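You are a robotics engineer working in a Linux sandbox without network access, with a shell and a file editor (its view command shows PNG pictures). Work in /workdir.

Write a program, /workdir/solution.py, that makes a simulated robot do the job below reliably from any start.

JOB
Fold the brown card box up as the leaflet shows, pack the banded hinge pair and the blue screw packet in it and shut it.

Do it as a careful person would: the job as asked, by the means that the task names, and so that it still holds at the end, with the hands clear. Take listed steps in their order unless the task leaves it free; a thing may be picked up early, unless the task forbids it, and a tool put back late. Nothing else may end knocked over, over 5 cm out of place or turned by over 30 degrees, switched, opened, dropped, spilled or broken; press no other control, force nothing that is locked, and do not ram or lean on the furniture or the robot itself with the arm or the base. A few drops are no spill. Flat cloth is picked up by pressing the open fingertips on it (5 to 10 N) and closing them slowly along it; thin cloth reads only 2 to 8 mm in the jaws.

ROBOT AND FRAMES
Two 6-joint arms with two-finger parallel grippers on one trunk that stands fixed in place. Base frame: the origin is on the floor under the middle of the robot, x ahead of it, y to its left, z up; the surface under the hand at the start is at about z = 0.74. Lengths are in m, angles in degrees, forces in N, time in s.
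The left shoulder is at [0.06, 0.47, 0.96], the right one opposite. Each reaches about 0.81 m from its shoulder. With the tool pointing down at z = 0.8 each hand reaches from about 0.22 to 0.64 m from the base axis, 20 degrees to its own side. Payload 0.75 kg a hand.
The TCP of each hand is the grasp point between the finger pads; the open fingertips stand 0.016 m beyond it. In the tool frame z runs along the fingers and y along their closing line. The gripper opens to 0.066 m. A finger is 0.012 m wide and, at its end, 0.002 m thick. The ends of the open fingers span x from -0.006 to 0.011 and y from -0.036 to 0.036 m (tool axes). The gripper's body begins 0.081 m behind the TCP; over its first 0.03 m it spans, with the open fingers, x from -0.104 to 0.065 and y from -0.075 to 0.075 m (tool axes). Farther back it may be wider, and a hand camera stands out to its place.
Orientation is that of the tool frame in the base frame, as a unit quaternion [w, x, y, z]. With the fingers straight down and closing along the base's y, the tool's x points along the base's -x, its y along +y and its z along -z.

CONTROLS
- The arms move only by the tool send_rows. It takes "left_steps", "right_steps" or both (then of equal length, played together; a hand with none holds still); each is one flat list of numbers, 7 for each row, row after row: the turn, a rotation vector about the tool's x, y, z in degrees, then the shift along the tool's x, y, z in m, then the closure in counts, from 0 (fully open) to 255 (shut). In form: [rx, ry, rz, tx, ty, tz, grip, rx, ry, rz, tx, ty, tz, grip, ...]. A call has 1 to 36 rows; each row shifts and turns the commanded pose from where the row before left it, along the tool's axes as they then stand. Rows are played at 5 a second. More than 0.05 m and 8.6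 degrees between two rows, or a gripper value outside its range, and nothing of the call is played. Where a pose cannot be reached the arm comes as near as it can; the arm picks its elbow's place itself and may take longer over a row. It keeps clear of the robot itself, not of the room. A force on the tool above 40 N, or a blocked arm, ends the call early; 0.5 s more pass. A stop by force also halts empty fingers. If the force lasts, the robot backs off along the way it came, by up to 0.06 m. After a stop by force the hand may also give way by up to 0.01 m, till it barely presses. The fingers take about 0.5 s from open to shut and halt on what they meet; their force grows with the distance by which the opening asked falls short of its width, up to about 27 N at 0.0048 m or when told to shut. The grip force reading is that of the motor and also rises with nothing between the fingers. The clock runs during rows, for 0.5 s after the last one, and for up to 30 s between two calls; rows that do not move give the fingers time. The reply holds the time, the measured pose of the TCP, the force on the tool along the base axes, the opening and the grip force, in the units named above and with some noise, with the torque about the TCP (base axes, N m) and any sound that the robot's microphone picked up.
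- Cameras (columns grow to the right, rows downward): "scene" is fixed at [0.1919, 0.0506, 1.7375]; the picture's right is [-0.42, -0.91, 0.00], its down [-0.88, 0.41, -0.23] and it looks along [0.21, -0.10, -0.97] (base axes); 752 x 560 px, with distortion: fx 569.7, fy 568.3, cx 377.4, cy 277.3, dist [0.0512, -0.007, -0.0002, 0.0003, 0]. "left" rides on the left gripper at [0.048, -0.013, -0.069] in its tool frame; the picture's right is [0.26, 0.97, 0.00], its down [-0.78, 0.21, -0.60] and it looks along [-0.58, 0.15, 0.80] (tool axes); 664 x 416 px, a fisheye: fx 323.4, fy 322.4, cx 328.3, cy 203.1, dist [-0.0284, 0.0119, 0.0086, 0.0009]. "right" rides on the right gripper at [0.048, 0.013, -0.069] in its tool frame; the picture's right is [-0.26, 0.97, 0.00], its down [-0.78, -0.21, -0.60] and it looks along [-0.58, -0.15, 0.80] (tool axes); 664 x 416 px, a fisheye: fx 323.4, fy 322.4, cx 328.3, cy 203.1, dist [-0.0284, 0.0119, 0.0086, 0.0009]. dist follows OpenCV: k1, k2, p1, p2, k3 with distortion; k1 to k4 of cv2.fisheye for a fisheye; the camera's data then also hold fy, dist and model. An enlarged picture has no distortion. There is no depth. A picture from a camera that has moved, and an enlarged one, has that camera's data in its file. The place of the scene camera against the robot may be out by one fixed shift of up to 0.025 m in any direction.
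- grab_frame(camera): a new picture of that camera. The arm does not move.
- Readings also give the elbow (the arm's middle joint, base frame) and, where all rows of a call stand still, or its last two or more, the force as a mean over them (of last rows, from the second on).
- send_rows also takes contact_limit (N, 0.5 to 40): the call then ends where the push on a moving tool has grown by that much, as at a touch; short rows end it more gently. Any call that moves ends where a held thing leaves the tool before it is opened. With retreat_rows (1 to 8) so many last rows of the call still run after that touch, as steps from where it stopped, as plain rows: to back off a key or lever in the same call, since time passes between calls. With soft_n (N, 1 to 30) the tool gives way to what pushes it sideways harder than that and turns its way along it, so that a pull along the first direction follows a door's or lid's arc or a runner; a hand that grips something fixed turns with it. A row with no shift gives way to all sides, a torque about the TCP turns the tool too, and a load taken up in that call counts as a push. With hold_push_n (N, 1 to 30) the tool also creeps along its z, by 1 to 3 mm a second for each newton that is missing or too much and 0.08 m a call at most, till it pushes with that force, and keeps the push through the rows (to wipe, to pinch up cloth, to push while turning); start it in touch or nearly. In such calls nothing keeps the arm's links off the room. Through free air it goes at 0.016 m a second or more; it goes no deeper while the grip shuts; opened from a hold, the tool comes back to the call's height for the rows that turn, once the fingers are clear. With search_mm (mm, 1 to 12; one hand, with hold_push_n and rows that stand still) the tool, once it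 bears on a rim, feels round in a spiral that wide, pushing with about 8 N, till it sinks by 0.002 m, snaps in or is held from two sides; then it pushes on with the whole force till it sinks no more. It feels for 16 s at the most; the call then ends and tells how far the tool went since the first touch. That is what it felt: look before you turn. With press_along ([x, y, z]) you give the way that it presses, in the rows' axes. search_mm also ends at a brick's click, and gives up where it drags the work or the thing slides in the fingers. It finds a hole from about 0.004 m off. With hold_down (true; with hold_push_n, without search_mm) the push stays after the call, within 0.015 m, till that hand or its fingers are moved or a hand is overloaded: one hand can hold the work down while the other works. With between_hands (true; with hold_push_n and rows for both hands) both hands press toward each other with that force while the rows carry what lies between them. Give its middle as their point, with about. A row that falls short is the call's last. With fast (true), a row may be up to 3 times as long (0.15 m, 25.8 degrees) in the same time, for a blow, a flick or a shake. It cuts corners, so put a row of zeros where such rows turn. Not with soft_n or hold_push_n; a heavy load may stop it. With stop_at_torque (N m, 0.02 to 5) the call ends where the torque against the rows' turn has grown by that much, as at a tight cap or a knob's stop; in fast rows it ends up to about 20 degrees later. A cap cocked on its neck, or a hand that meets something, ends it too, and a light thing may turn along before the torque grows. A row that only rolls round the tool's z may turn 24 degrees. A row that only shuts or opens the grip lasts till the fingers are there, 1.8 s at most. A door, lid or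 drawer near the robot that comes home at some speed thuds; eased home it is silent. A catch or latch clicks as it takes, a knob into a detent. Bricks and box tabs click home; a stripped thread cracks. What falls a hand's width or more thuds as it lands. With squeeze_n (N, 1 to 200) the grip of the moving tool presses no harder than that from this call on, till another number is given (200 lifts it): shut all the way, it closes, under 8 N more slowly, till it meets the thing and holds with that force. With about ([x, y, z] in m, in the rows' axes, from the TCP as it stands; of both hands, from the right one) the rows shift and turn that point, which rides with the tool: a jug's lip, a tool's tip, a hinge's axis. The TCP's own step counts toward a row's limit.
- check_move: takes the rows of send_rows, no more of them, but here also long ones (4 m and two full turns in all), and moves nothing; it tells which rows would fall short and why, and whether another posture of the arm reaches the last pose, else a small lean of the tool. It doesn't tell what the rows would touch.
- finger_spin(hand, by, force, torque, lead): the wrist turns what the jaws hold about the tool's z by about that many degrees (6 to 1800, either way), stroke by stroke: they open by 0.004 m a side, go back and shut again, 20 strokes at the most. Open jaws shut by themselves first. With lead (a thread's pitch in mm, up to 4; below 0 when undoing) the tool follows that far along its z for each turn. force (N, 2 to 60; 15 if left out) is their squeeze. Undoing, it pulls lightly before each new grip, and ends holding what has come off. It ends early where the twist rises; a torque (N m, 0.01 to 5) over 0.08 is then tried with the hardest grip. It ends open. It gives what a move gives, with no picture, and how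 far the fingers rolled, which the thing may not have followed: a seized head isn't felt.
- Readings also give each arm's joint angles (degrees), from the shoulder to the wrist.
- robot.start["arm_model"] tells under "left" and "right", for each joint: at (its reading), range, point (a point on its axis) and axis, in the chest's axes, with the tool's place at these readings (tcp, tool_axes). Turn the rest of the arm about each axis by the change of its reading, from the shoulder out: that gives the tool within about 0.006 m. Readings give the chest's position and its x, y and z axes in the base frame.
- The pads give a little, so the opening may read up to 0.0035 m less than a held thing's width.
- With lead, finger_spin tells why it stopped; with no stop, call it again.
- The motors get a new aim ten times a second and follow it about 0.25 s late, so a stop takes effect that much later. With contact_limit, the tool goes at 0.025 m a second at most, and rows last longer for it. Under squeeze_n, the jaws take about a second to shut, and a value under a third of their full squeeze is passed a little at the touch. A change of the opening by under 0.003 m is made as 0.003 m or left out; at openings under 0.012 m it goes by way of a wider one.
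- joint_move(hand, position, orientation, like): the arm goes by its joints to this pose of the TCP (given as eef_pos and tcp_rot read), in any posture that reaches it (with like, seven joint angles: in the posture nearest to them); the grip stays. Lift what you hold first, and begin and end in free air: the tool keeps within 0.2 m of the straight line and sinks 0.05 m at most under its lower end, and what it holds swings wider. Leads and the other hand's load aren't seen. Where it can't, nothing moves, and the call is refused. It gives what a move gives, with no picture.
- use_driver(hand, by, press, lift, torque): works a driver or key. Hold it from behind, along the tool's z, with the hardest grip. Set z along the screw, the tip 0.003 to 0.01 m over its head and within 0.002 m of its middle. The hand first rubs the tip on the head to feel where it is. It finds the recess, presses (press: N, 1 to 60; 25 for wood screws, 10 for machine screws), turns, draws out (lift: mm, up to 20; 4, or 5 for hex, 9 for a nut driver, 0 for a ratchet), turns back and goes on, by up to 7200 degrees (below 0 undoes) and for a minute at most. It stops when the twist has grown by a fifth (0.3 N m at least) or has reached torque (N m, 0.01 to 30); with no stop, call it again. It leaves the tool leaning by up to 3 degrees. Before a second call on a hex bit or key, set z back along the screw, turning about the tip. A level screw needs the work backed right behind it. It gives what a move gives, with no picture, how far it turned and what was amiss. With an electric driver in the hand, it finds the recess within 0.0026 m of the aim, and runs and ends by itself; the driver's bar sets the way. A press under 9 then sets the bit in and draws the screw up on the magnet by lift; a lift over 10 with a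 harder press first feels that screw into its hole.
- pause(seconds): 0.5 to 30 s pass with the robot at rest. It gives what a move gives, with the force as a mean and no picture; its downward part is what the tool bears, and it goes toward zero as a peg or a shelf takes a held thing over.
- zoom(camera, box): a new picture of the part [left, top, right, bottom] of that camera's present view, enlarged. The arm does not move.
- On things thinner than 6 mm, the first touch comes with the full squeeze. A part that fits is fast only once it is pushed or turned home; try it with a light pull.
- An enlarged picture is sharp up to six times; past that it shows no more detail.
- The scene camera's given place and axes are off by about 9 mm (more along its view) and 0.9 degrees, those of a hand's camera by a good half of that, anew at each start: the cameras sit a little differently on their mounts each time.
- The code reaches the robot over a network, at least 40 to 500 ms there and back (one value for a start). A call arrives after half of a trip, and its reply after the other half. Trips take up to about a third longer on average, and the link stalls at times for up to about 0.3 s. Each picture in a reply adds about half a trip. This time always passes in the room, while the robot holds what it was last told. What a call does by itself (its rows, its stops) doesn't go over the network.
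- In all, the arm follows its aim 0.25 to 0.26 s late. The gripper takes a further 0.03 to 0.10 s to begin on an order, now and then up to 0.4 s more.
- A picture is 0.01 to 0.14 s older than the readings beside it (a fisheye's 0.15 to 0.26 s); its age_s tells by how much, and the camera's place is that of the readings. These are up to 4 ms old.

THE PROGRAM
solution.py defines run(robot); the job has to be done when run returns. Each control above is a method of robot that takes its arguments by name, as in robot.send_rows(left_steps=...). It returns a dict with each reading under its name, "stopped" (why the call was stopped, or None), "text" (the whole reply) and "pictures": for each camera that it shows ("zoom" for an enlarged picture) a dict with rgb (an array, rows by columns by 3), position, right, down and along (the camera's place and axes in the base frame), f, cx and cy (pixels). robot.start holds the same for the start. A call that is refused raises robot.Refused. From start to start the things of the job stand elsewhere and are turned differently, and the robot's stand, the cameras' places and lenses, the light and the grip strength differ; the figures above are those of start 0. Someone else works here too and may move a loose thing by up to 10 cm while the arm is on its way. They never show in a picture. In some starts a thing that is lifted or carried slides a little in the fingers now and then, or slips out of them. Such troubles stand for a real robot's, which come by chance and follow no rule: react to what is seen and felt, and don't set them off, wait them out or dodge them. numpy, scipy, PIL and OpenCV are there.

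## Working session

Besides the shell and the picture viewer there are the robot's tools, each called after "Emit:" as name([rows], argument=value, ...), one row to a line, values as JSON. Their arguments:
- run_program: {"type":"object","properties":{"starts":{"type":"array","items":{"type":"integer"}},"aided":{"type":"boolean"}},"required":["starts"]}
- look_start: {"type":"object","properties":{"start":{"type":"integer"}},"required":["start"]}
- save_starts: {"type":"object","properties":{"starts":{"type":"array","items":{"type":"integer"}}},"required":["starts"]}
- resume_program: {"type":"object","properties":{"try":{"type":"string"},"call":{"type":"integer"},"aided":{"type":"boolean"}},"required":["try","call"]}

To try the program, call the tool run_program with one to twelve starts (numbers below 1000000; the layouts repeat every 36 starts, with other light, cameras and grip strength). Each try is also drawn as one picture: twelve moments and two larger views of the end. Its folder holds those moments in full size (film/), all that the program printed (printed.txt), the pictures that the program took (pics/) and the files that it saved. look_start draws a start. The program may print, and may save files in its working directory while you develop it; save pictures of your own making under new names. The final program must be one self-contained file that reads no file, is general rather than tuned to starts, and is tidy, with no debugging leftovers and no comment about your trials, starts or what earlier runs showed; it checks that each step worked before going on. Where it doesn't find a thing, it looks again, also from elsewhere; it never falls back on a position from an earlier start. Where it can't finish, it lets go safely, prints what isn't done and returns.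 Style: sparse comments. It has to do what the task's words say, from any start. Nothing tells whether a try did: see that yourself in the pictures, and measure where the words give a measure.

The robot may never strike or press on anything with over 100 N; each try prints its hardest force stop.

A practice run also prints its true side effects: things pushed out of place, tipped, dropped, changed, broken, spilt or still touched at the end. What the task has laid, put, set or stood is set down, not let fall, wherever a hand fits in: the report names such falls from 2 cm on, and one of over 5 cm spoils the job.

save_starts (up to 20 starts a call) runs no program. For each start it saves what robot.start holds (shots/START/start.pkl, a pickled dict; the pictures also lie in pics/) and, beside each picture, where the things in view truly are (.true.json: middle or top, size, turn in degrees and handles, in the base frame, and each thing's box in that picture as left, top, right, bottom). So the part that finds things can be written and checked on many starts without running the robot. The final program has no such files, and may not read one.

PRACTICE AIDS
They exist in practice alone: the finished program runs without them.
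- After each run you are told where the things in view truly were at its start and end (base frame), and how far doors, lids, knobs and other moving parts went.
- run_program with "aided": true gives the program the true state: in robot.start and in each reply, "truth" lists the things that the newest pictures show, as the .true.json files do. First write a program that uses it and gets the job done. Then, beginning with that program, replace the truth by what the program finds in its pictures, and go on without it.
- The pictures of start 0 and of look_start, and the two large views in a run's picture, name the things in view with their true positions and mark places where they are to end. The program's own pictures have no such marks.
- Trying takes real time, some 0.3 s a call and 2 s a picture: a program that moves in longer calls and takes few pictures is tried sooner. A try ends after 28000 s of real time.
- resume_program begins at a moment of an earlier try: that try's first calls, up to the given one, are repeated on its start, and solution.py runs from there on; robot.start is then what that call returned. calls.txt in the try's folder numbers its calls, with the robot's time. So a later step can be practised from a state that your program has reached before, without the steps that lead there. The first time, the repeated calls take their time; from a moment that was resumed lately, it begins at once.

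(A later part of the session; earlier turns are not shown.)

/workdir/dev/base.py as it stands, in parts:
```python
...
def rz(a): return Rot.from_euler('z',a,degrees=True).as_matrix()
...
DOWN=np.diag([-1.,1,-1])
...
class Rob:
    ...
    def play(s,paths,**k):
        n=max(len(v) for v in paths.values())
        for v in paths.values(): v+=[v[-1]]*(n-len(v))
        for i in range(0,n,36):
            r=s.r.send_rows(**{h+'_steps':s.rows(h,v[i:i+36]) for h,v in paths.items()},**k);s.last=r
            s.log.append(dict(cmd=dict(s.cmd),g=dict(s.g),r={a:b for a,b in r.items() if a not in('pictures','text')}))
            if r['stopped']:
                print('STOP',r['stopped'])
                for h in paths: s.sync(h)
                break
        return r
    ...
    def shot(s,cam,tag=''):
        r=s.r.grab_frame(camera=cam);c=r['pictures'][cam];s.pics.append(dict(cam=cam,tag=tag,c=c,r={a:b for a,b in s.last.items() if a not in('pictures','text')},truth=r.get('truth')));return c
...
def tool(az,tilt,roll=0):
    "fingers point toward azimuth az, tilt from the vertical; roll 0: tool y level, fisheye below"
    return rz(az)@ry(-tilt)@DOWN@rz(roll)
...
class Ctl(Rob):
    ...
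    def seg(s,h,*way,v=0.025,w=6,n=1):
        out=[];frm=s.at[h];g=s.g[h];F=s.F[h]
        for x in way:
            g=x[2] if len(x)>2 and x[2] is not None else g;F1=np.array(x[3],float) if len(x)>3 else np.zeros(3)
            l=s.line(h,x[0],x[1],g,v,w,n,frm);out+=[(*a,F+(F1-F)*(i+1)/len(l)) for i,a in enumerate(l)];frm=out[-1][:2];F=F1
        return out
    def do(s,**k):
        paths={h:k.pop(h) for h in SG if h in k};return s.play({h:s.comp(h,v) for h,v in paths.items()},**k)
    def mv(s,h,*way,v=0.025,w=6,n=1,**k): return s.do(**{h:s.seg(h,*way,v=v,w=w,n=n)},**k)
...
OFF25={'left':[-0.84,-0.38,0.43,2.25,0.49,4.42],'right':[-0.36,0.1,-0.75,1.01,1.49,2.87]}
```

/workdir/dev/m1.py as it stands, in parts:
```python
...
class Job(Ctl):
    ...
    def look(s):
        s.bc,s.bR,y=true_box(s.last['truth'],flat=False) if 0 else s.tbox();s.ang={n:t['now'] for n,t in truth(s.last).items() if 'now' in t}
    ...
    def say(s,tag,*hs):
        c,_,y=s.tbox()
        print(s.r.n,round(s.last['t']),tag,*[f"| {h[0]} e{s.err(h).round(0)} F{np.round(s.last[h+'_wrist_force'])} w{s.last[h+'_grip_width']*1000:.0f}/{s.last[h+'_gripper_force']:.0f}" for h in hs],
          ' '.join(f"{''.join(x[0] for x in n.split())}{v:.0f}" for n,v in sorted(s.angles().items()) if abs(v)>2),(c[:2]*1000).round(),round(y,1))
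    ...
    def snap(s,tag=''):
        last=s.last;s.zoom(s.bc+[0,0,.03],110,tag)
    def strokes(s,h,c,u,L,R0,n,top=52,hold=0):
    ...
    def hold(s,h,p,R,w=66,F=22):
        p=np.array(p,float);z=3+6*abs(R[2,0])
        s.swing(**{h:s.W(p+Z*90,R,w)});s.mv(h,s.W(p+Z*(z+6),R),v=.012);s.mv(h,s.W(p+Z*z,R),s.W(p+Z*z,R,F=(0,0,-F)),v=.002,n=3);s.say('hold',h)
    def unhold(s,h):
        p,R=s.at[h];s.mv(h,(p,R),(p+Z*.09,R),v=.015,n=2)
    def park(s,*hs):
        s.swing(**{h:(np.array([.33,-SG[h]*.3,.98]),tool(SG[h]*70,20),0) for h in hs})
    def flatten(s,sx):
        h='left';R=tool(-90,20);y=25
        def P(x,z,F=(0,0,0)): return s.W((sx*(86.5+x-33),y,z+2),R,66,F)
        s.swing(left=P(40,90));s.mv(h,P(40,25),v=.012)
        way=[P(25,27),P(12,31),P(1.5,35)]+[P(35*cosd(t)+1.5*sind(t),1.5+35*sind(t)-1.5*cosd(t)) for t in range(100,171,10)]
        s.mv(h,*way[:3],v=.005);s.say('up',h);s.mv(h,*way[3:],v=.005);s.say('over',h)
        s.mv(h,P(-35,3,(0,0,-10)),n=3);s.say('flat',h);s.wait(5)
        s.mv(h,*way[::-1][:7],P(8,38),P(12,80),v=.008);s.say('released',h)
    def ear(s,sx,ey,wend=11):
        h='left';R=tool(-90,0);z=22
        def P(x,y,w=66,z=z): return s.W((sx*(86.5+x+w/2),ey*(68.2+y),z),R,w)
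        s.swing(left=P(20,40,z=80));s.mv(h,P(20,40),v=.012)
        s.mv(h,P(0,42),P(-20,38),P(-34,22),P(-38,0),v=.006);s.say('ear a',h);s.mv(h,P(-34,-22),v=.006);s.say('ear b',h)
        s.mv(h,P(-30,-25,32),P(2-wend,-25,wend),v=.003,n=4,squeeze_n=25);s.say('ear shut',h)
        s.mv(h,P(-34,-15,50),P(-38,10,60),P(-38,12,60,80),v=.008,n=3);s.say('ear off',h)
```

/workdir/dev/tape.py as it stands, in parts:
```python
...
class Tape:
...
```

```bash
cd /workdir; python - <<'E'
s=open('dev/base.py').read()
s=s.replace("""            if r['stopped']:
""","""            if 'out of reach' in r['text']: print('SHORT',r['text'][r['text'].index('out of reach')-11:][:170].split('\\n')[0])
            if r['stopped']:
""")
open('dev/base.py','w').write(s)
E
cat >> dev/m1.py <<'E'
    def slide(s,h,p,R,c,yaw,F=10):
        s.hold(h,p,R,66,F);P,Q=s.at[h];D=rz(yaw)@s.bR.T
        s.mv(h,(np.r_[c,.74]+D@(P-s.bc),D@Q,None,(0,0,-F)),v=.008,w=3);s.say('slid',h);s.unhold(h);s.look()
E
cat > solution.py <<'E'
import sys;sys.path.insert(0,'/workdir/dev')
from m1 import *
def run(robot):
    b=Job(Tape(robot),OFF25)
    b.do(left=b.seg('left',(np.array([.3,.5,1.0]),DOWN)),right=b.seg('right',(np.array([.3,-.3,1.0]),DOWN)));b.shot('scene')
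    b.slide('left',(0,40,0),tool(-90,0),(.385,.145),0);b.say('placed')
    b.strokes('left',(0,-128.3,0),(0,-1,0),46.7,tool(0,0),1);b.look()
    for sx in(1,-1):
        b.strokes('left',(sx*86.5,20,0),(sx,0,0),50,tool(-90,0),4);b.look()
        b.hold('right',(-sx*10,-50,0),tool(90,40));b.look()
        b.flatten(sx);b.unhold('right');b.park('right');b.look()
    b.hold('right',(0,-30,0),tool(90,40));b.look()
    for sx in(1,-1): b.ear(sx,1);b.look()
    b.unhold('right');b.park('left');b.hold('right',(0,-112,0),tool(90,40),44);b.look()
    for sx in(1,-1): b.ear(sx,-1);b.look()
    b.unhold('right');b.park('left','right');b.snap();b.say('ears')
E
```

```text
(no output)
```

Emit:
run_program(starts=[25], aided=true)

```text
start 25: the program crashed; ended at 233 s after 91 calls; force stops 1, the hardest at 40 N; side effects: none; picture: runs/018_start25/film.png
truly, at the start (base frame, m): brown card box middle [0.354, 0.162, 0.741], turned 1.0 degrees; banded hinge pair middle [0.326, -0.119, 0.749], turned -51.0 degrees; brown card box inside top [0.354, 0.164, 0.743], turned 1.0 degrees; blue screw packet middle [0.49, -0.056, 0.751], turned 145.0 degrees; steel rod middle [0.337, -0.268, 0.809], turned -90.0 degrees; brown card box back wall middle [0.352, 0.259, 0.741], turned to -0.0 degrees (shut 90.0, open 0.0); brown card box inner wall middle [0.358, 0.009, 0.741], turned to -0.0 degrees (shut 90.0, open 0.0); brown card box right back ear middle [0.463, 0.261, 0.741], turned to 0.0 degrees (shut 90.0, open 0.0); brown card box right side middle [0.466, 0.164, 0.741], turned to -0.0 degrees (shut 90.0, open 0.0); brown card box wall top middle [0.357, 0.037, 0.741], turned to -0.0 degrees (shut 90.0, open 0.0); lugged wing middle [0.405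, -0.304, 0.805], turned 90.0 degrees; brown card box front wall middle [0.356, 0.065, 0.741], turned to -0.0 degrees (shut 90.0, open 0.0); brown card box lid middle [0.35, 0.35, 0.741], turned to -0.0 degrees (shut 90.0, open 0.0); brass finial middle [0.274, -0.268, 0.769], turned -90.0 degrees; brown card box right lid wing middle [0.451, 0.355, 0.741], turned to 0.0 degrees (shut 90.0, open 0.0); brown card box left front ear middle [0.245, 0.062, 0.741], turned to -0.0 degrees (shut 90.0, open 0.0)
truly, at the end (base frame, m): brown card box middle [0.366, 0.095, 0.743], turned 13.0 degrees; banded hinge pair middle [0.326, -0.119, 0.749], turned -51.0 degrees; brown card box inside top [0.366, 0.097, 0.744], turned 13.0 degrees; blue screw packet middle [0.508, -0.072, 0.751], turned 142.0 degrees; brown card box wall top middle [0.395, -0.027, 0.747], turned to 0.5 degrees (shut 90.0, open 0.0); brown card box inner wall middle [0.401, -0.052, 0.758], turned to 21.9 degrees (shut 90.0, open 0.0); brown card box front wall middle [0.389, 0.001, 0.745], turned to 1.9 degrees (shut 90.0, open 0.0); brown card box right front ear middle [0.481, 0.023, 0.769], turned to -9.3 degrees (shut 90.0, open 0.0); brown card box left front ear middle [0.286, -0.016, 0.771], turned to -41.9 degrees (shut 90.0, open 0.0); brown card box right side middle [0.454, 0.116, 0.768], turned to 81.3 degrees (shut 90.0, open 0.0); brown card box left side middle [0.284, 0.076, 0.768], turned to 94.3 degrees (shut 90.0, open 0.0); brown card box back wall middle [0.344, 0.189, 0.742], turned to 0.9 degrees (shut 90.0, open 0.0); brown card box right back ear middle [0.435, 0.21, 0.765], turned to -6.1 degrees (shut 90.0, open 0.0); brown card box left back ear middle [0.245, 0.158,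 0.768], turned to -41.9 degrees (shut 90.0, open 0.0); steel rod middle [0.337, -0.268, 0.809], turned -90.0 degrees; lugged wing middle [0.405, -0.304, 0.805], turned 90.0 degrees
truly, parts that move: brown card box back wall turns from 90 (shut) to 0 (open) degrees: -0 at the start, -0.1 to 1 on the way, 0.9 at the end; brown card box inner wall turns from 90 (shut) to 0 (open) degrees: -0 at the start, -0 to 53.2 on the way, 21.9 at the end; brown card box right back ear turns from 90 (shut) to 0 (open) degrees: 0 at the start, -24.8 to 0.3 on the way, -6.1 at the end; brown card box right side turns from 90 (shut) to 0 (open) degrees: -0 at the start, -0 to 145.3 on the way, 81.3 at the end; brown card box wall top turns from 90 (shut) to 0 (open) degrees: -0 at the start, -1.8 to 5.6 on the way, 0.5 at the end; brown card box front wall turns from 90 (shut) to 0 (open) degrees: -0 at the start, -0.5 to 1.9 on the way, 1.9 at the end; brown card box lid turns from 90 (shut) to 0 (open) degrees: -0 at the start, -0.2 to 0.1 on the way, 0.1 at the end; brown card box right lid wing turns from 90 (shut) to 0 (open) degrees: 0 at the start, 0 to 0.4 on the way, 0.3 at the end
64 up | l e[-2. -1. -4.] F[-4.  2.  0.] w66/0 iw22 ls92 rbe-9 rfe-9 rs84 [379. 148.] 1.4
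STOP stopped in row 16 (left hand): the force on the tool passed its limit at 40 N (the readings are from after the stop); the commanded pose is now the measured one
66 168 over | l e[0. 0. 0.] F[-3.  3. 10.] w66/2 iw22 lbe-37 lfe-37 ls149 rbe-9 rfe-9 rs84 [380. 147.] 1.3
67 169 flat | l e[-5. -5. 13.] F[-12.   7.  24.] w66/2 iw22 lbe-56 lfe-56 ls156 rbe-9 rfe-9 rs84 [384. 145.] 1.4
69 179 released | l e[ 2. -1.  5.] F[ 0.  0. -4.] w66/0 iw22 lbe-42 lfe-42 ls95 rbe-9 rfe-9 rs84 [399. 147.] 0.6
74 192 hold | r e[ 5. -1. 11.] F[1. 0. 1.] w66/0 iw22 lbe-42 lfe-42 ls95 rbe-9 rfe-9 rs84 [399. 147.] 0.6
77 201 ear a | l e[ 5. -2. 10.] F[-4.  3.  2.] w66/0 iw22 lbe-42 lfe-42 ls94 rbe-6 rfe-9 rs85 [366. 120.] 9.3
78 202 ear b | l e[ 5. -2. 10.] F[-4.  4.  1.] w66/0 iw22 lbe-42 lfe-42 ls94 rbe-6 rfe-9 rs84 [369.  98.] 9.5
79 204 ear shut | l e[ 3. -2.  9.] F[-5.  4.  1.] w11/0 iw22 lbe-42 lfe-42 ls94 rbe-6 rfe-9 rs83 [369.  98.] 9.7
80 208 ear off | l e[ 2. -2.  6.] F[ 0.  0. -3.] w60/0 iw22 lbe-42 lfe-42 ls94 rbe-6 rfe-9 rs83 [366.  94.] 13.0
SHORT 
83 215 ear a | l e[ 5. -3. 74.] F[-3.  4. -0.] w66/0 iw22 lbe-42 lfe-42 ls94 rbe-6 rfe-9 rs83 [366.  94.] 13.0
84 217 ear b | l e[ 4. -4. 76.] F[-2.  4.  1.] w66/0 iw22 lbe-42 lfe-42 ls94 rbe-6 rfe-9 rs83 [366.  94.] 13.0
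85 219 ear shut | l e[ 5. -6. 76.] F[ 2. -5. -1.] w11/0 iw22 lbe-42 lfe-42 ls94 rbe-6 rfe-9 rs83 [366.  94.] 13.0
86 223 ear off | l e[ 3. -2. 72.] F[ 0.  0. -3.] w60/0 iw22 lbe-42 lfe-42 ls94 rbe-6 rfe-9 rs83 [366.  94.] 13.0
91 233 hold | r e[ 7.  2. 13.] F[2. 0. 2.] w44/0 iw22 lbe-42 lfe-42 ls94 rbe-6 rfe-9 rs81 [366.  95.] 13.3
Traceback (most recent call last):
  File "solution.py", line 15, in run
    for sx in(1,-1): b.ear(sx,-1);b.look()
                     ~~~~~^^^^^^^
  File "/workdir/dev/m1.py", line 71, in ear
    s.swing(left=P(20,40,z=80));s.mv(h,P(20,40),v=.012)
    ~~~~~~~^^^^^^^^^^^^^^^^^^^^
  File "/workdir/dev/m1.py", line 24, in swing
    q0=s.q[h]+s.off[h];q1=ik(h,p-R@TIP,R,np.array([45,20,80,0,80,45]));assert q1 is not None,(h,p)
                                                                              ^^^^^^^^^^^^^^
AssertionError: ('left', array([0.527 , 0.0218, 0.82  ]))
```

```bash
cd /workdir; cat runs/018_start25/printed.txt | head -50
```

```text
5 12 hold | l e[-0.  1.  0.] F[ 3. -1. 13.] w66/0  [354. 162.] 1.4
6 13 slid | l e[-3.  1.  1.] F[-7.  6. 15.] w65/0  [382. 146.] 1.1
7 16 placed  [383. 145.] 1.3
11 30 pinch | l e[-0. -1.  1.] F[ 0.  0. 17.] w51/10  [383. 145.] 0.9
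12 34 rolled | l e[-2.  3.  3.] F[-3.  4. 23.] w48/10 iw53 wt6 [383. 146.] 0.7
15 40 off | l e[ 1. -1. -2.] F[ 0. -0. -3.] w53/0 iw22 [382. 149.] 0.6
19 54 pinch | l e[-1.  0.  0.] F[ 6. -3. 23.] w50/10 iw22 [384. 149.] 0.7
20 58 rolled | l e[-4.  0.  1.] F[-6.  2. 24.] w47/10 iw22 rs54 [382. 149.] 2.0
23 63 close | l e[-2.  1.  1.] F[ 6. -3. 10.] w44/10 iw22 rs22 [382. 150.] 1.3
24 66 rolled | l e[-4. -2.  1.] F[-5.  1. 22.] w42/10 iw22 rs75 [382. 150.] 1.3
27 72 close | l e[-4. -1.  1.] F[ 3. -3. 11.] w38/4 iw22 rs38 [382. 151.] 0.9
28 75 rolled | l e[-8. -2. -7.] F[-3. -5. 14.] w16/9 iw22 rs117 [386. 150.] 1.6
31 81 off | l e[ 1. -1. -4.] F[-1.  1. -2.] w56/0 iw22 rs59 [384. 152.] 1.4
34 90 hold | r e[ 0. -1. -0.] F[ 7. 10. 18.] w66/0 iw22 rs59 [382. 150.] 1.6
37 96 up | l e[ 3. -0. -2.] F[ 6. -4. -3.] w66/0 iw22 rs82 [382. 149.] 1.4
38 100 over | l e[13. -2. 10.] F[ 3.  1. 12.] w66/0 iw22 rbe-3 rfe-3 rs136 [381. 149.] 1.8
39 101 flat | l e[13. -2. 14.] F[ 4.  0. 20.] w66/0 iw22 rbe-11 rfe-11 rs140 [381. 149.] 1.6
41 110 released | l e[ 0.  0. -4.] F[-0.  0. -2.] w66/0 iw22 rbe-9 rfe-9 rs84 [381. 148.] 1.6
47 123 pinch | l e[-0. -1.  0.] F[ 2. -4. 25.] w56/10 iw22 rs84 [381. 149.] 1.6
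48 127 rolled | l e[-3. -1.  1.] F[-9.  5. 23.] w46/9 iw22 ls55 rbe-9 rs84 [381. 149.] 1.6
51 132 close | l e[-3. -1.  1.] F[-4.  0. 18.] w44/10 iw22 ls23 rs84 [381. 149.] 1.6
52 135 rolled | l e[-1. -0.  1.] F[-9.  6. 23.] w42/10 iw22 ls76 rbe-9 rs84 [381. 149.] 1.6
55 140 close | l e[-2. -1.  1.] F[-1.  2. 17.] w38/5 iw22 ls40 rs84 [380. 149.] 1.3
56 144 rolled | l e[  1.   4. -11.] F[-5.  4.  5.] w3/12 iw22 ls134 rbe-9 rs84 [372. 153.] 1.3
59 150 off | l e[-0. -1. -3.] F[-0.  1. -3.] w56/0 iw22 ls68 rs84 [381. 150.] 1.3
62 158 hold | r e[-0. -1. -0.] F[ 8. 10. 18.] w66/0 iw22 ls68 rbe-9 rfe-9 rs84 [379. 148.] 1.6
65 164 up | l e[-2. -1. -4.] F[-4.  2.  0.] w66/0 iw22 ls92 rbe-9 rfe-9 rs84 [379. 148.] 1.4
STOP stopped in row 16 (left hand): the force on the tool passed its limit at 40 N (the readings are from after the stop); the commanded pose is now the measured one
66 168 over | l e[0. 0. 0.] F[-3.  3. 10.] w66/2 iw22 lbe-37 lfe-37 ls149 rbe-9 rfe-9 rs84 [380. 147.] 1.3
67 169 flat | l e[-5. -5. 13.] F[-12.   7.  24.] w66/2 iw22 lbe-56 lfe-56 ls156 rbe-9 rfe-9 rs84 [384. 145.] 1.4
69 179 released | l e[ 2. -1.  5.] F[ 0.  0. -4.] w66/0 iw22 lbe-42 lfe-42 ls95 rbe-9 rfe-9 rs84 [399. 147.] 0.6
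74 192 hold | r e[ 5. -1. 11.] F[1. 0. 1.] w66/0 iw22 lbe-42 lfe-42 ls95 rbe-9 rfe-9 rs84 [399. 147.] 0.6
77 201 ear a | l e[ 5. -2. 10.] F[-4.  3.  2.] w66/0 iw22 lbe-42 lfe-42 ls94 rbe-6 rfe-9 rs85 [366. 120.] 9.3
78 202 ear b | l e[ 5. -2. 10.] F[-4.  4.  1.] w66/0 iw22 lbe-42 lfe-42 ls94 rbe-6 rfe-9 rs84 [369.  98.] 9.5
79 204 ear shut | l e[ 3. -2.  9.] F[-5.  4.  1.] w11/0 iw22 lbe-42 lfe-42 ls94 rbe-6 rfe-9 rs83 [369.  98.] 9.7
80 208 ear off | l e[ 2. -2.  6.] F[ 0.  0. -3.] w60/0 iw22 lbe-42 lfe-42 ls94 rbe-6 rfe-9 rs83 [366.  94.] 13.0
SHORT 
83 215 ear a | l e[ 5. -3. 74.] F[-3.  4. -0.] w66/0 iw22 lbe-42 lfe-42 ls94 rbe-6 rfe-9 rs83 [366.  94.] 13.0
84 217 ear b | l e[ 4. -4. 76.] F[-2.  4.  1.] w66/0 iw22 lbe-42 lfe-42 ls94 rbe-6 rfe-9 rs83 [366.  94.] 13.0
85 219 ear shut | l e[ 5. -6. 76.] F[ 2. -5. -1.] w11/0 iw22 lbe-42 lfe-42 ls94 rbe-6 rfe-9 rs83 [366.  94.] 13.0
86 223 ear off | l e[ 3. -2. 72.] F[ 0.  0. -3.] w60/0 iw22 lbe-42 lfe-42 ls94 rbe-6 rfe-9 rs83 [366.  94.] 13.0
91 233 hold | r e[ 7.  2. 13.] F[2. 0. 2.] w44/0 iw22 lbe-42 lfe-42 ls94 rbe-6 rfe-9 rs81 [366.  95.] 13.3
Traceback (most recent call last):
  File "solution.py", line 15, in run
    for sx in(1,-1): b.ear(sx,-1);b.look()
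                     ~~~~~^^^^^^^
```

```bash
cd /workdir; ls; ls dev; wc -l dev/*.py solution.py; cat dev/base.py
```

```text
dev
pics
runs
shots
solution.py
src
start0
__pycache__
base.py
boxm.py
hand.py
lay.py
m1.py
plot.py
show.py
t1.py
t10.py
t2.py
t3.py
t4.py
t5.py
t6.py
t7.py
t8.py
t9.py
tape.py
txt.py
  144 dev/base.py
   33 dev/boxm.py
   12 dev/hand.py
   27 dev/lay.py
   77 dev/m1.py
   11 dev/plot.py
   10 dev/show.py
   17 dev/t1.py
   32 dev/t10.py
   23 dev/t2.py
   23 dev/t3.py
   28 dev/t4.py
   25 dev/t5.py
   11 dev/t6.py
   11 dev/t7.py
   14 dev/t8.py
    9 dev/t9.py
   36 dev/tape.py
    5 dev/txt.py
   16 solution.py
  564 total
import numpy as np, cv2, pickle, time, json
from scipy.spatial.transform import Rotation as Rot
np.set_printoptions(precision=4,suppress=True,linewidth=220)
def rx(a): return Rot.from_euler('x',a,degrees=True).as_matrix()
def ry(a): return Rot.from_euler('y',a,degrees=True).as_matrix()
def rz(a): return Rot.from_euler('z',a,degrees=True).as_matrix()
def rv(R): return np.degrees(Rot.from_matrix(R).as_rotvec())
def er(v): return Rot.from_rotvec(np.radians(v)).as_matrix()
DOWN=np.diag([-1.,1,-1])
CT=np.array([[0,0,1.],[0,1,0],[-1,0,0]])
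SG={'left':-1,'right':1}
L1=0.3059;A1=11.23;L2=0.3;L3=0.1997
def shoulder(h): return np.array([0.06,-0.47*SG[h],0.96])
def fk(h,q,full=False):
    s=SG[h];A=rz(s*q[0]);S=shoulder(h)
    E=S+A@ry(q[1]+A1)@[0,0,L1]
    F=A@ry(q[1]+q[2]-90);W=E+F[:,0]*L2
    G=F@rx(s*q[3]);H=G@ry(q[4]);R=H@rx(s*q[5])@CT
    p=W+R[:,2]*L3
    if full:
        ax=[np.array([0,0,s*1.]),A[:,1],A[:,1],s*F[:,0],G[:,1],s*H[:,0]];pt=[S,S,E,W,W,W]
        J=np.array([np.r_[np.cross(a,p-o),a] for a,o in zip(ax,pt)]).T
        return p,R,J,E,W
    return p,R
def ik(h,p,R,like=None):
    s=SG[h];w=p-R[:,2]*L3-shoulder(h)
    az=np.degrees(np.arctan2(w[1],w[0]));r=np.hypot(w[0],w[1]);d=np.hypot(r,w[2])
    if d>L1+L2: return None
    a=np.degrees(np.arccos((L1*L1+d*d-L2*L2)/(2*L1*d)));b=np.degrees(np.arccos((L1*L1+L2*L2-d*d)/(2*L1*L2)))
    q2=np.degrees(np.arctan2(r,w[2]))-a-A1;q3=180-b+A1
    M=(rz(az)@ry(q2+q3-90)).T@R@CT.T
    q5=np.degrees(np.arccos(np.clip(M[0,0],-1,1)));q4=np.degrees(np.arctan2(M[1,0],-M[2,0]));q6=np.degrees(np.arctan2(M[0,1],M[0,2]))
    c=[np.array([s*az,q2,q3,s*q4,q5,s*q6]),np.array([s*az,q2,q3,s*((q4+360)%360-180),-q5,s*((q6+360)%360-180)])]
    return c[0] if like is None else min(c,key=lambda x:np.abs(x-like).sum())
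def pose(r,h):
    q=r[h+'_tcp_rot']; return np.array(r[h+'_eef_pos']),Rot.from_quat([q[1],q[2],q[3],q[0]]).as_matrix()
def joints(r,h): return np.delete(np.array(r[h+'_joint angles']),2)
def rays(c,uv):
    uv=np.asarray(uv,float).reshape(-1,1,2);K=np.array([[c['f'],0,c['cx']],[0,c.get('fy',c['f']),c['cy']],[0,0,1]])
    if c.get('model')=='fisheye': n=cv2.fisheye.undistortPoints(uv,K,np.array(c['dist'],float))
    else: n=cv2.undistortPoints(uv,K,np.array(c.get('dist',np.zeros(5)),float))
    n=n.reshape(-1,2);return np.c_[n,np.ones(len(n))]
def camR(c):
    U,_,V=np.linalg.svd(np.array([c['right'],c['down'],c['along']]).T);return U@V
def pix(c,d):
    if c.get('model')=='fisheye':
        r=np.hypot(d[...,0],d[...,1])+1e-12;t=np.arctan2(r,d[...,2]);k=c['dist'];t2=t*t
        s=t*(1+t2*(k[0]+t2*(k[1]+t2*(k[2]+t2*k[3]))))/r;x=d[...,0]*s;y=d[...,1]*s
    else:
        x=d[...,0]/d[...,2];y=d[...,1]/d[...,2]
        if 'dist' in c:
            k=c['dist'];r2=x*x+y*y;s=1+r2*(k[0]+r2*(k[1]+r2*k[4]))
            x,y=x*s+2*k[2]*x*y+k[3]*(r2+2*x*x),y*s+k[2]*(r2+2*y*y)+2*k[3]*x*y
    return np.stack([c['cx']+c['f']*x,c['cy']+c.get('fy',c['f'])*y],-1)
def proj(c,P): return pix(c,(np.asarray(P)-c['position'])@camR(c))
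def truth(r): return {t['name'].replace('brown card box ',''):t for t in r['truth']}
PIV={'back wall':(0,71.6),'left back ear':(-112.2,68.2),'left side':(-86.5,0),'lid':(0,121.6),'left lid wing':(-82,188.4),'front wall':(0,-71.6),'right back ear':(112.2,68.2),'left front ear':(-112.2,-68.2),'right side':(86.5,0),'wall top':(0,-121.7),'inner wall':(0,-128.3),'right front ear':(112.2,-68.2),'lid flap':(0,254.5),'right lid wing':(82,188.4)}
def true_box(things,flat=True):
    T={t['name'].replace('brown card box ',''):t for t in things}
    A=[(0,0)];B=[T['brown card box']['centre'][:2]]
    for n,v in PIV.items():
        if n in T and (flat or n in('back wall','front wall','left side','right side')): A.append(v);B.append(T[n]['pivot'][:2])
    A=np.array(A)/1000;B=np.array(B);a=A-A.mean(0);b=B-B.mean(0)
    yaw=np.degrees(np.arctan2((a[:,0]*b[:,1]-a[:,1]*b[:,0]).sum(),(a*b).sum())) if len(A)>2 else T['brown card box']['yaw']
    R=rz(yaw);return np.r_[B.mean(0)-R[:2,:2]@A.mean(0),0.74],R,yaw
class Rob:
    def __init__(s,robot):
        s.r=robot;s.last=robot.start;s.cmd={h:pose(robot.start,h) for h in SG};s.g={h:0 for h in SG};s.log=[];s.pics=[]
    def rows(s,h,path):
        p,R=s.cmd[h];out=[]
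        for p1,R1,g in path:
            d=rv(R.T@R1);k=max(np.linalg.norm(d)/8.4,np.linalg.norm(p1-p)/.049,1);p1=p+(p1-p)/k;R1=R@er(d/k)
            out+=list(rv(R.T@R1))+list(R.T@(p1-p))+[g];p,R=p1,R1
        s.cmd[h]=(p,R);s.g[h]=g;return [float(x) for x in out]
    def play(s,paths,**k):
        n=max(len(v) for v in paths.values())
        for v in paths.values(): v+=[v[-1]]*(n-len(v))
        for i in range(0,n,36):
            r=s.r.send_rows(**{h+'_steps':s.rows(h,v[i:i+36]) for h,v in paths.items()},**k);s.last=r
            s.log.append(dict(cmd=dict(s.cmd),g=dict(s.g),r={a:b for a,b in r.items() if a not in('pictures','text')}))
            if 'out of reach' in r['text']: print('SHORT',r['text'][r['text'].index('out of reach')-11:][:170].split('\n')[0])
            if r['stopped']:
                print('STOP',r['stopped'])
                for h in paths: s.sync(h)
                break
        return r
    def sync(s,h): s.cmd[h]=pose(s.last,h)
    def line(s,h,p1,R1=None,g=None,v=0.03,w=7,n=1,frm=None):
        p,R=frm or s.cmd[h];p1=np.array(p1,float);R1=R if R1 is None else R1;g=s.g[h] if g is None else g
        d=rv(R.T@R1);n=max(n,int(np.ceil(max(np.linalg.norm(p1-p)/v,np.linalg.norm(d)/w))))
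        return [(p+(p1-p)*t,R@er(d*t),g) for t in np.arange(1,n+1)/n]
    def go(s,h,p1,R1=None,g=None,v=0.03,w=7,n=1,**k): return s.play({h:s.line(h,p1,R1,g,v,w,n)},**k)
    def shot(s,cam,tag=''):
        r=s.r.grab_frame(camera=cam);c=r['pictures'][cam];s.pics.append(dict(cam=cam,tag=tag,c=c,r={a:b for a,b in s.last.items() if a not in('pictures','text')},truth=r.get('truth')));return c
    def zoom(s,P,half=63,tag='',cam='scene'):
        u,v=proj(s.r.start['pictures']['scene'],P)
        r=s.r.zoom(camera=cam,box=[int(u-half),int(v-half*.745),int(u+half),int(v+half*.745)]);c=r['pictures']['zoom']
        s.pics.append(dict(cam='zoom',tag=tag,c=c,r={a:b for a,b in s.last.items() if a not in('pictures','text')},truth=r.get('truth')));return c
    def save(s): pickle.dump(dict(log=s.log,pics=s.pics,start=s.r.start),open('data.pkl','wb'))
STIFF=np.array([4.5,7,3.8,1.3,2.5,0.25])
TIP=np.array([0.0025,0,0.016])
def droop(h,q,sg):
    p,R,J,E,W=fk(h,q,True);u=rz(SG[h]*q[0])[:,0];a,b,c=(E-shoulder(h))@u,(W-E)@u,(p-W)@u;g=a+.893*b+.281*c
    return np.array([.13,.33+1.81*g,.43,.135,.176,.14])*sg-[0,3.07*g,1.116*(b+.253*c),0,1.07*c,0]
def tool(az,tilt,roll=0):
    "fingers point toward azimuth az, tilt from the vertical; roll 0: tool y level, fisheye below"
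    return rz(az)@ry(-tilt)@DOWN@rz(roll)
def grip(w): return float(np.clip(255*(1-w/0.066),0,255))
class Ctl(Rob):
    def __init__(s,robot,off,state=None):
        super().__init__(robot);s.off={h:np.array(off[h],float) for h in SG};s.sg={h:np.array([0,.225,.338,0,.353,0]) for h in SG};s.bias={h:np.zeros(6) for h in SG}
        s.q={h:ik(h,*pose(robot.start,h),joints(robot.start,h)) for h in SG};s.dz={h:np.zeros(3) for h in SG};s.at={h:s.true(h) for h in SG};s.F={h:np.zeros(3) for h in SG}
        s.cmd={h:fk(h,s.q[h]+droop(h,s.q[h],s.sg[h])) for h in SG};s.n=0
        if state: s.__dict__.update(state)
    def state(s): return {k:pickle.loads(pickle.dumps(getattr(s,k))) for k in('sg','bias','q','dz','at','F','cmd','g','off')}
    def true(s,h):
        P,R=pose(s.last,h);p,R=fk(h,ik(h,P,R,joints(s.last,h))+s.off[h]);return p+R@TIP+s.dz[h],R
    def sync(s,h):
        s.cmd[h]=pose(s.last,h);s.q[h]=ik(h,*s.cmd[h],joints(s.last,h));s.at[h]=s.true(h);s.F[h]=np.zeros(3)
    def comp(s,h,path):
        out=[]
        for p,R,g,*F in path:
            q=ik(h,p-R@TIP-s.dz[h],R,s.q[h]+s.off[h]);assert q is not None,(h,p)
            q=q-s.off[h];d=0
            if F: d=fk(h,q,True)[2].T@np.r_[F[0],np.cross(R@TIP,F[0])]/STIFF
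            s.sg[h]=np.clip(s.sg[h]+(q-s.q[h]+np.clip(d*0.2,-.15,.15))/0.08,-1,1);s.q[h]=q;s.at[h]=(p,R)
            s.F[h]=np.array(F[0],float) if F else np.zeros(3)
            out.append((*fk(h,q+droop(h,q,s.sg[h])+s.bias[h]+d),g))
        return out
    def seg(s,h,*way,v=0.025,w=6,n=1):
        out=[];frm=s.at[h];g=s.g[h];F=s.F[h]
        for x in way:
            g=x[2] if len(x)>2 and x[2] is not None else g;F1=np.array(x[3],float) if len(x)>3 else np.zeros(3)
            l=s.line(h,x[0],x[1],g,v,w,n,frm);out+=[(*a,F+(F1-F)*(i+1)/len(l)) for i,a in enumerate(l)];frm=out[-1][:2];F=F1
        return out
    def do(s,**k):
        paths={h:k.pop(h) for h in SG if h in k};return s.play({h:s.comp(h,v) for h,v in paths.items()},**k)
    def mv(s,h,*way,v=0.025,w=6,n=1,**k): return s.do(**{h:s.seg(h,*way,v=v,w=w,n=n)},**k)
    def err(s,h): return (s.true(h)[0]-s.at[h][0])*1000
    def angles(s): return {n:t['now'] for n,t in truth(s.last).items() if abs(t.get('now',0))>0.9}
    def rep(s,tag,*hs):
        T=truth(s.last).get('brown card box',{})
        print(tag,*[f"| {h[0]} e {s.err(h).round(1)} r {rv(s.true(h)[1]@s.at[h][1].T).round(1)} F {s.last[h+'_wrist_force']} w {s.last[h+'_grip_width']*1000:.1f}/{s.last[h+'_gripper_force']}" for h in hs],s.angles(),T.get('centre'),T.get('yaw'))
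OFF25={'left':[-0.84,-0.38,0.43,2.25,0.49,4.42],'right':[-0.36,0.1,-0.75,1.01,1.49,2.87]}
```

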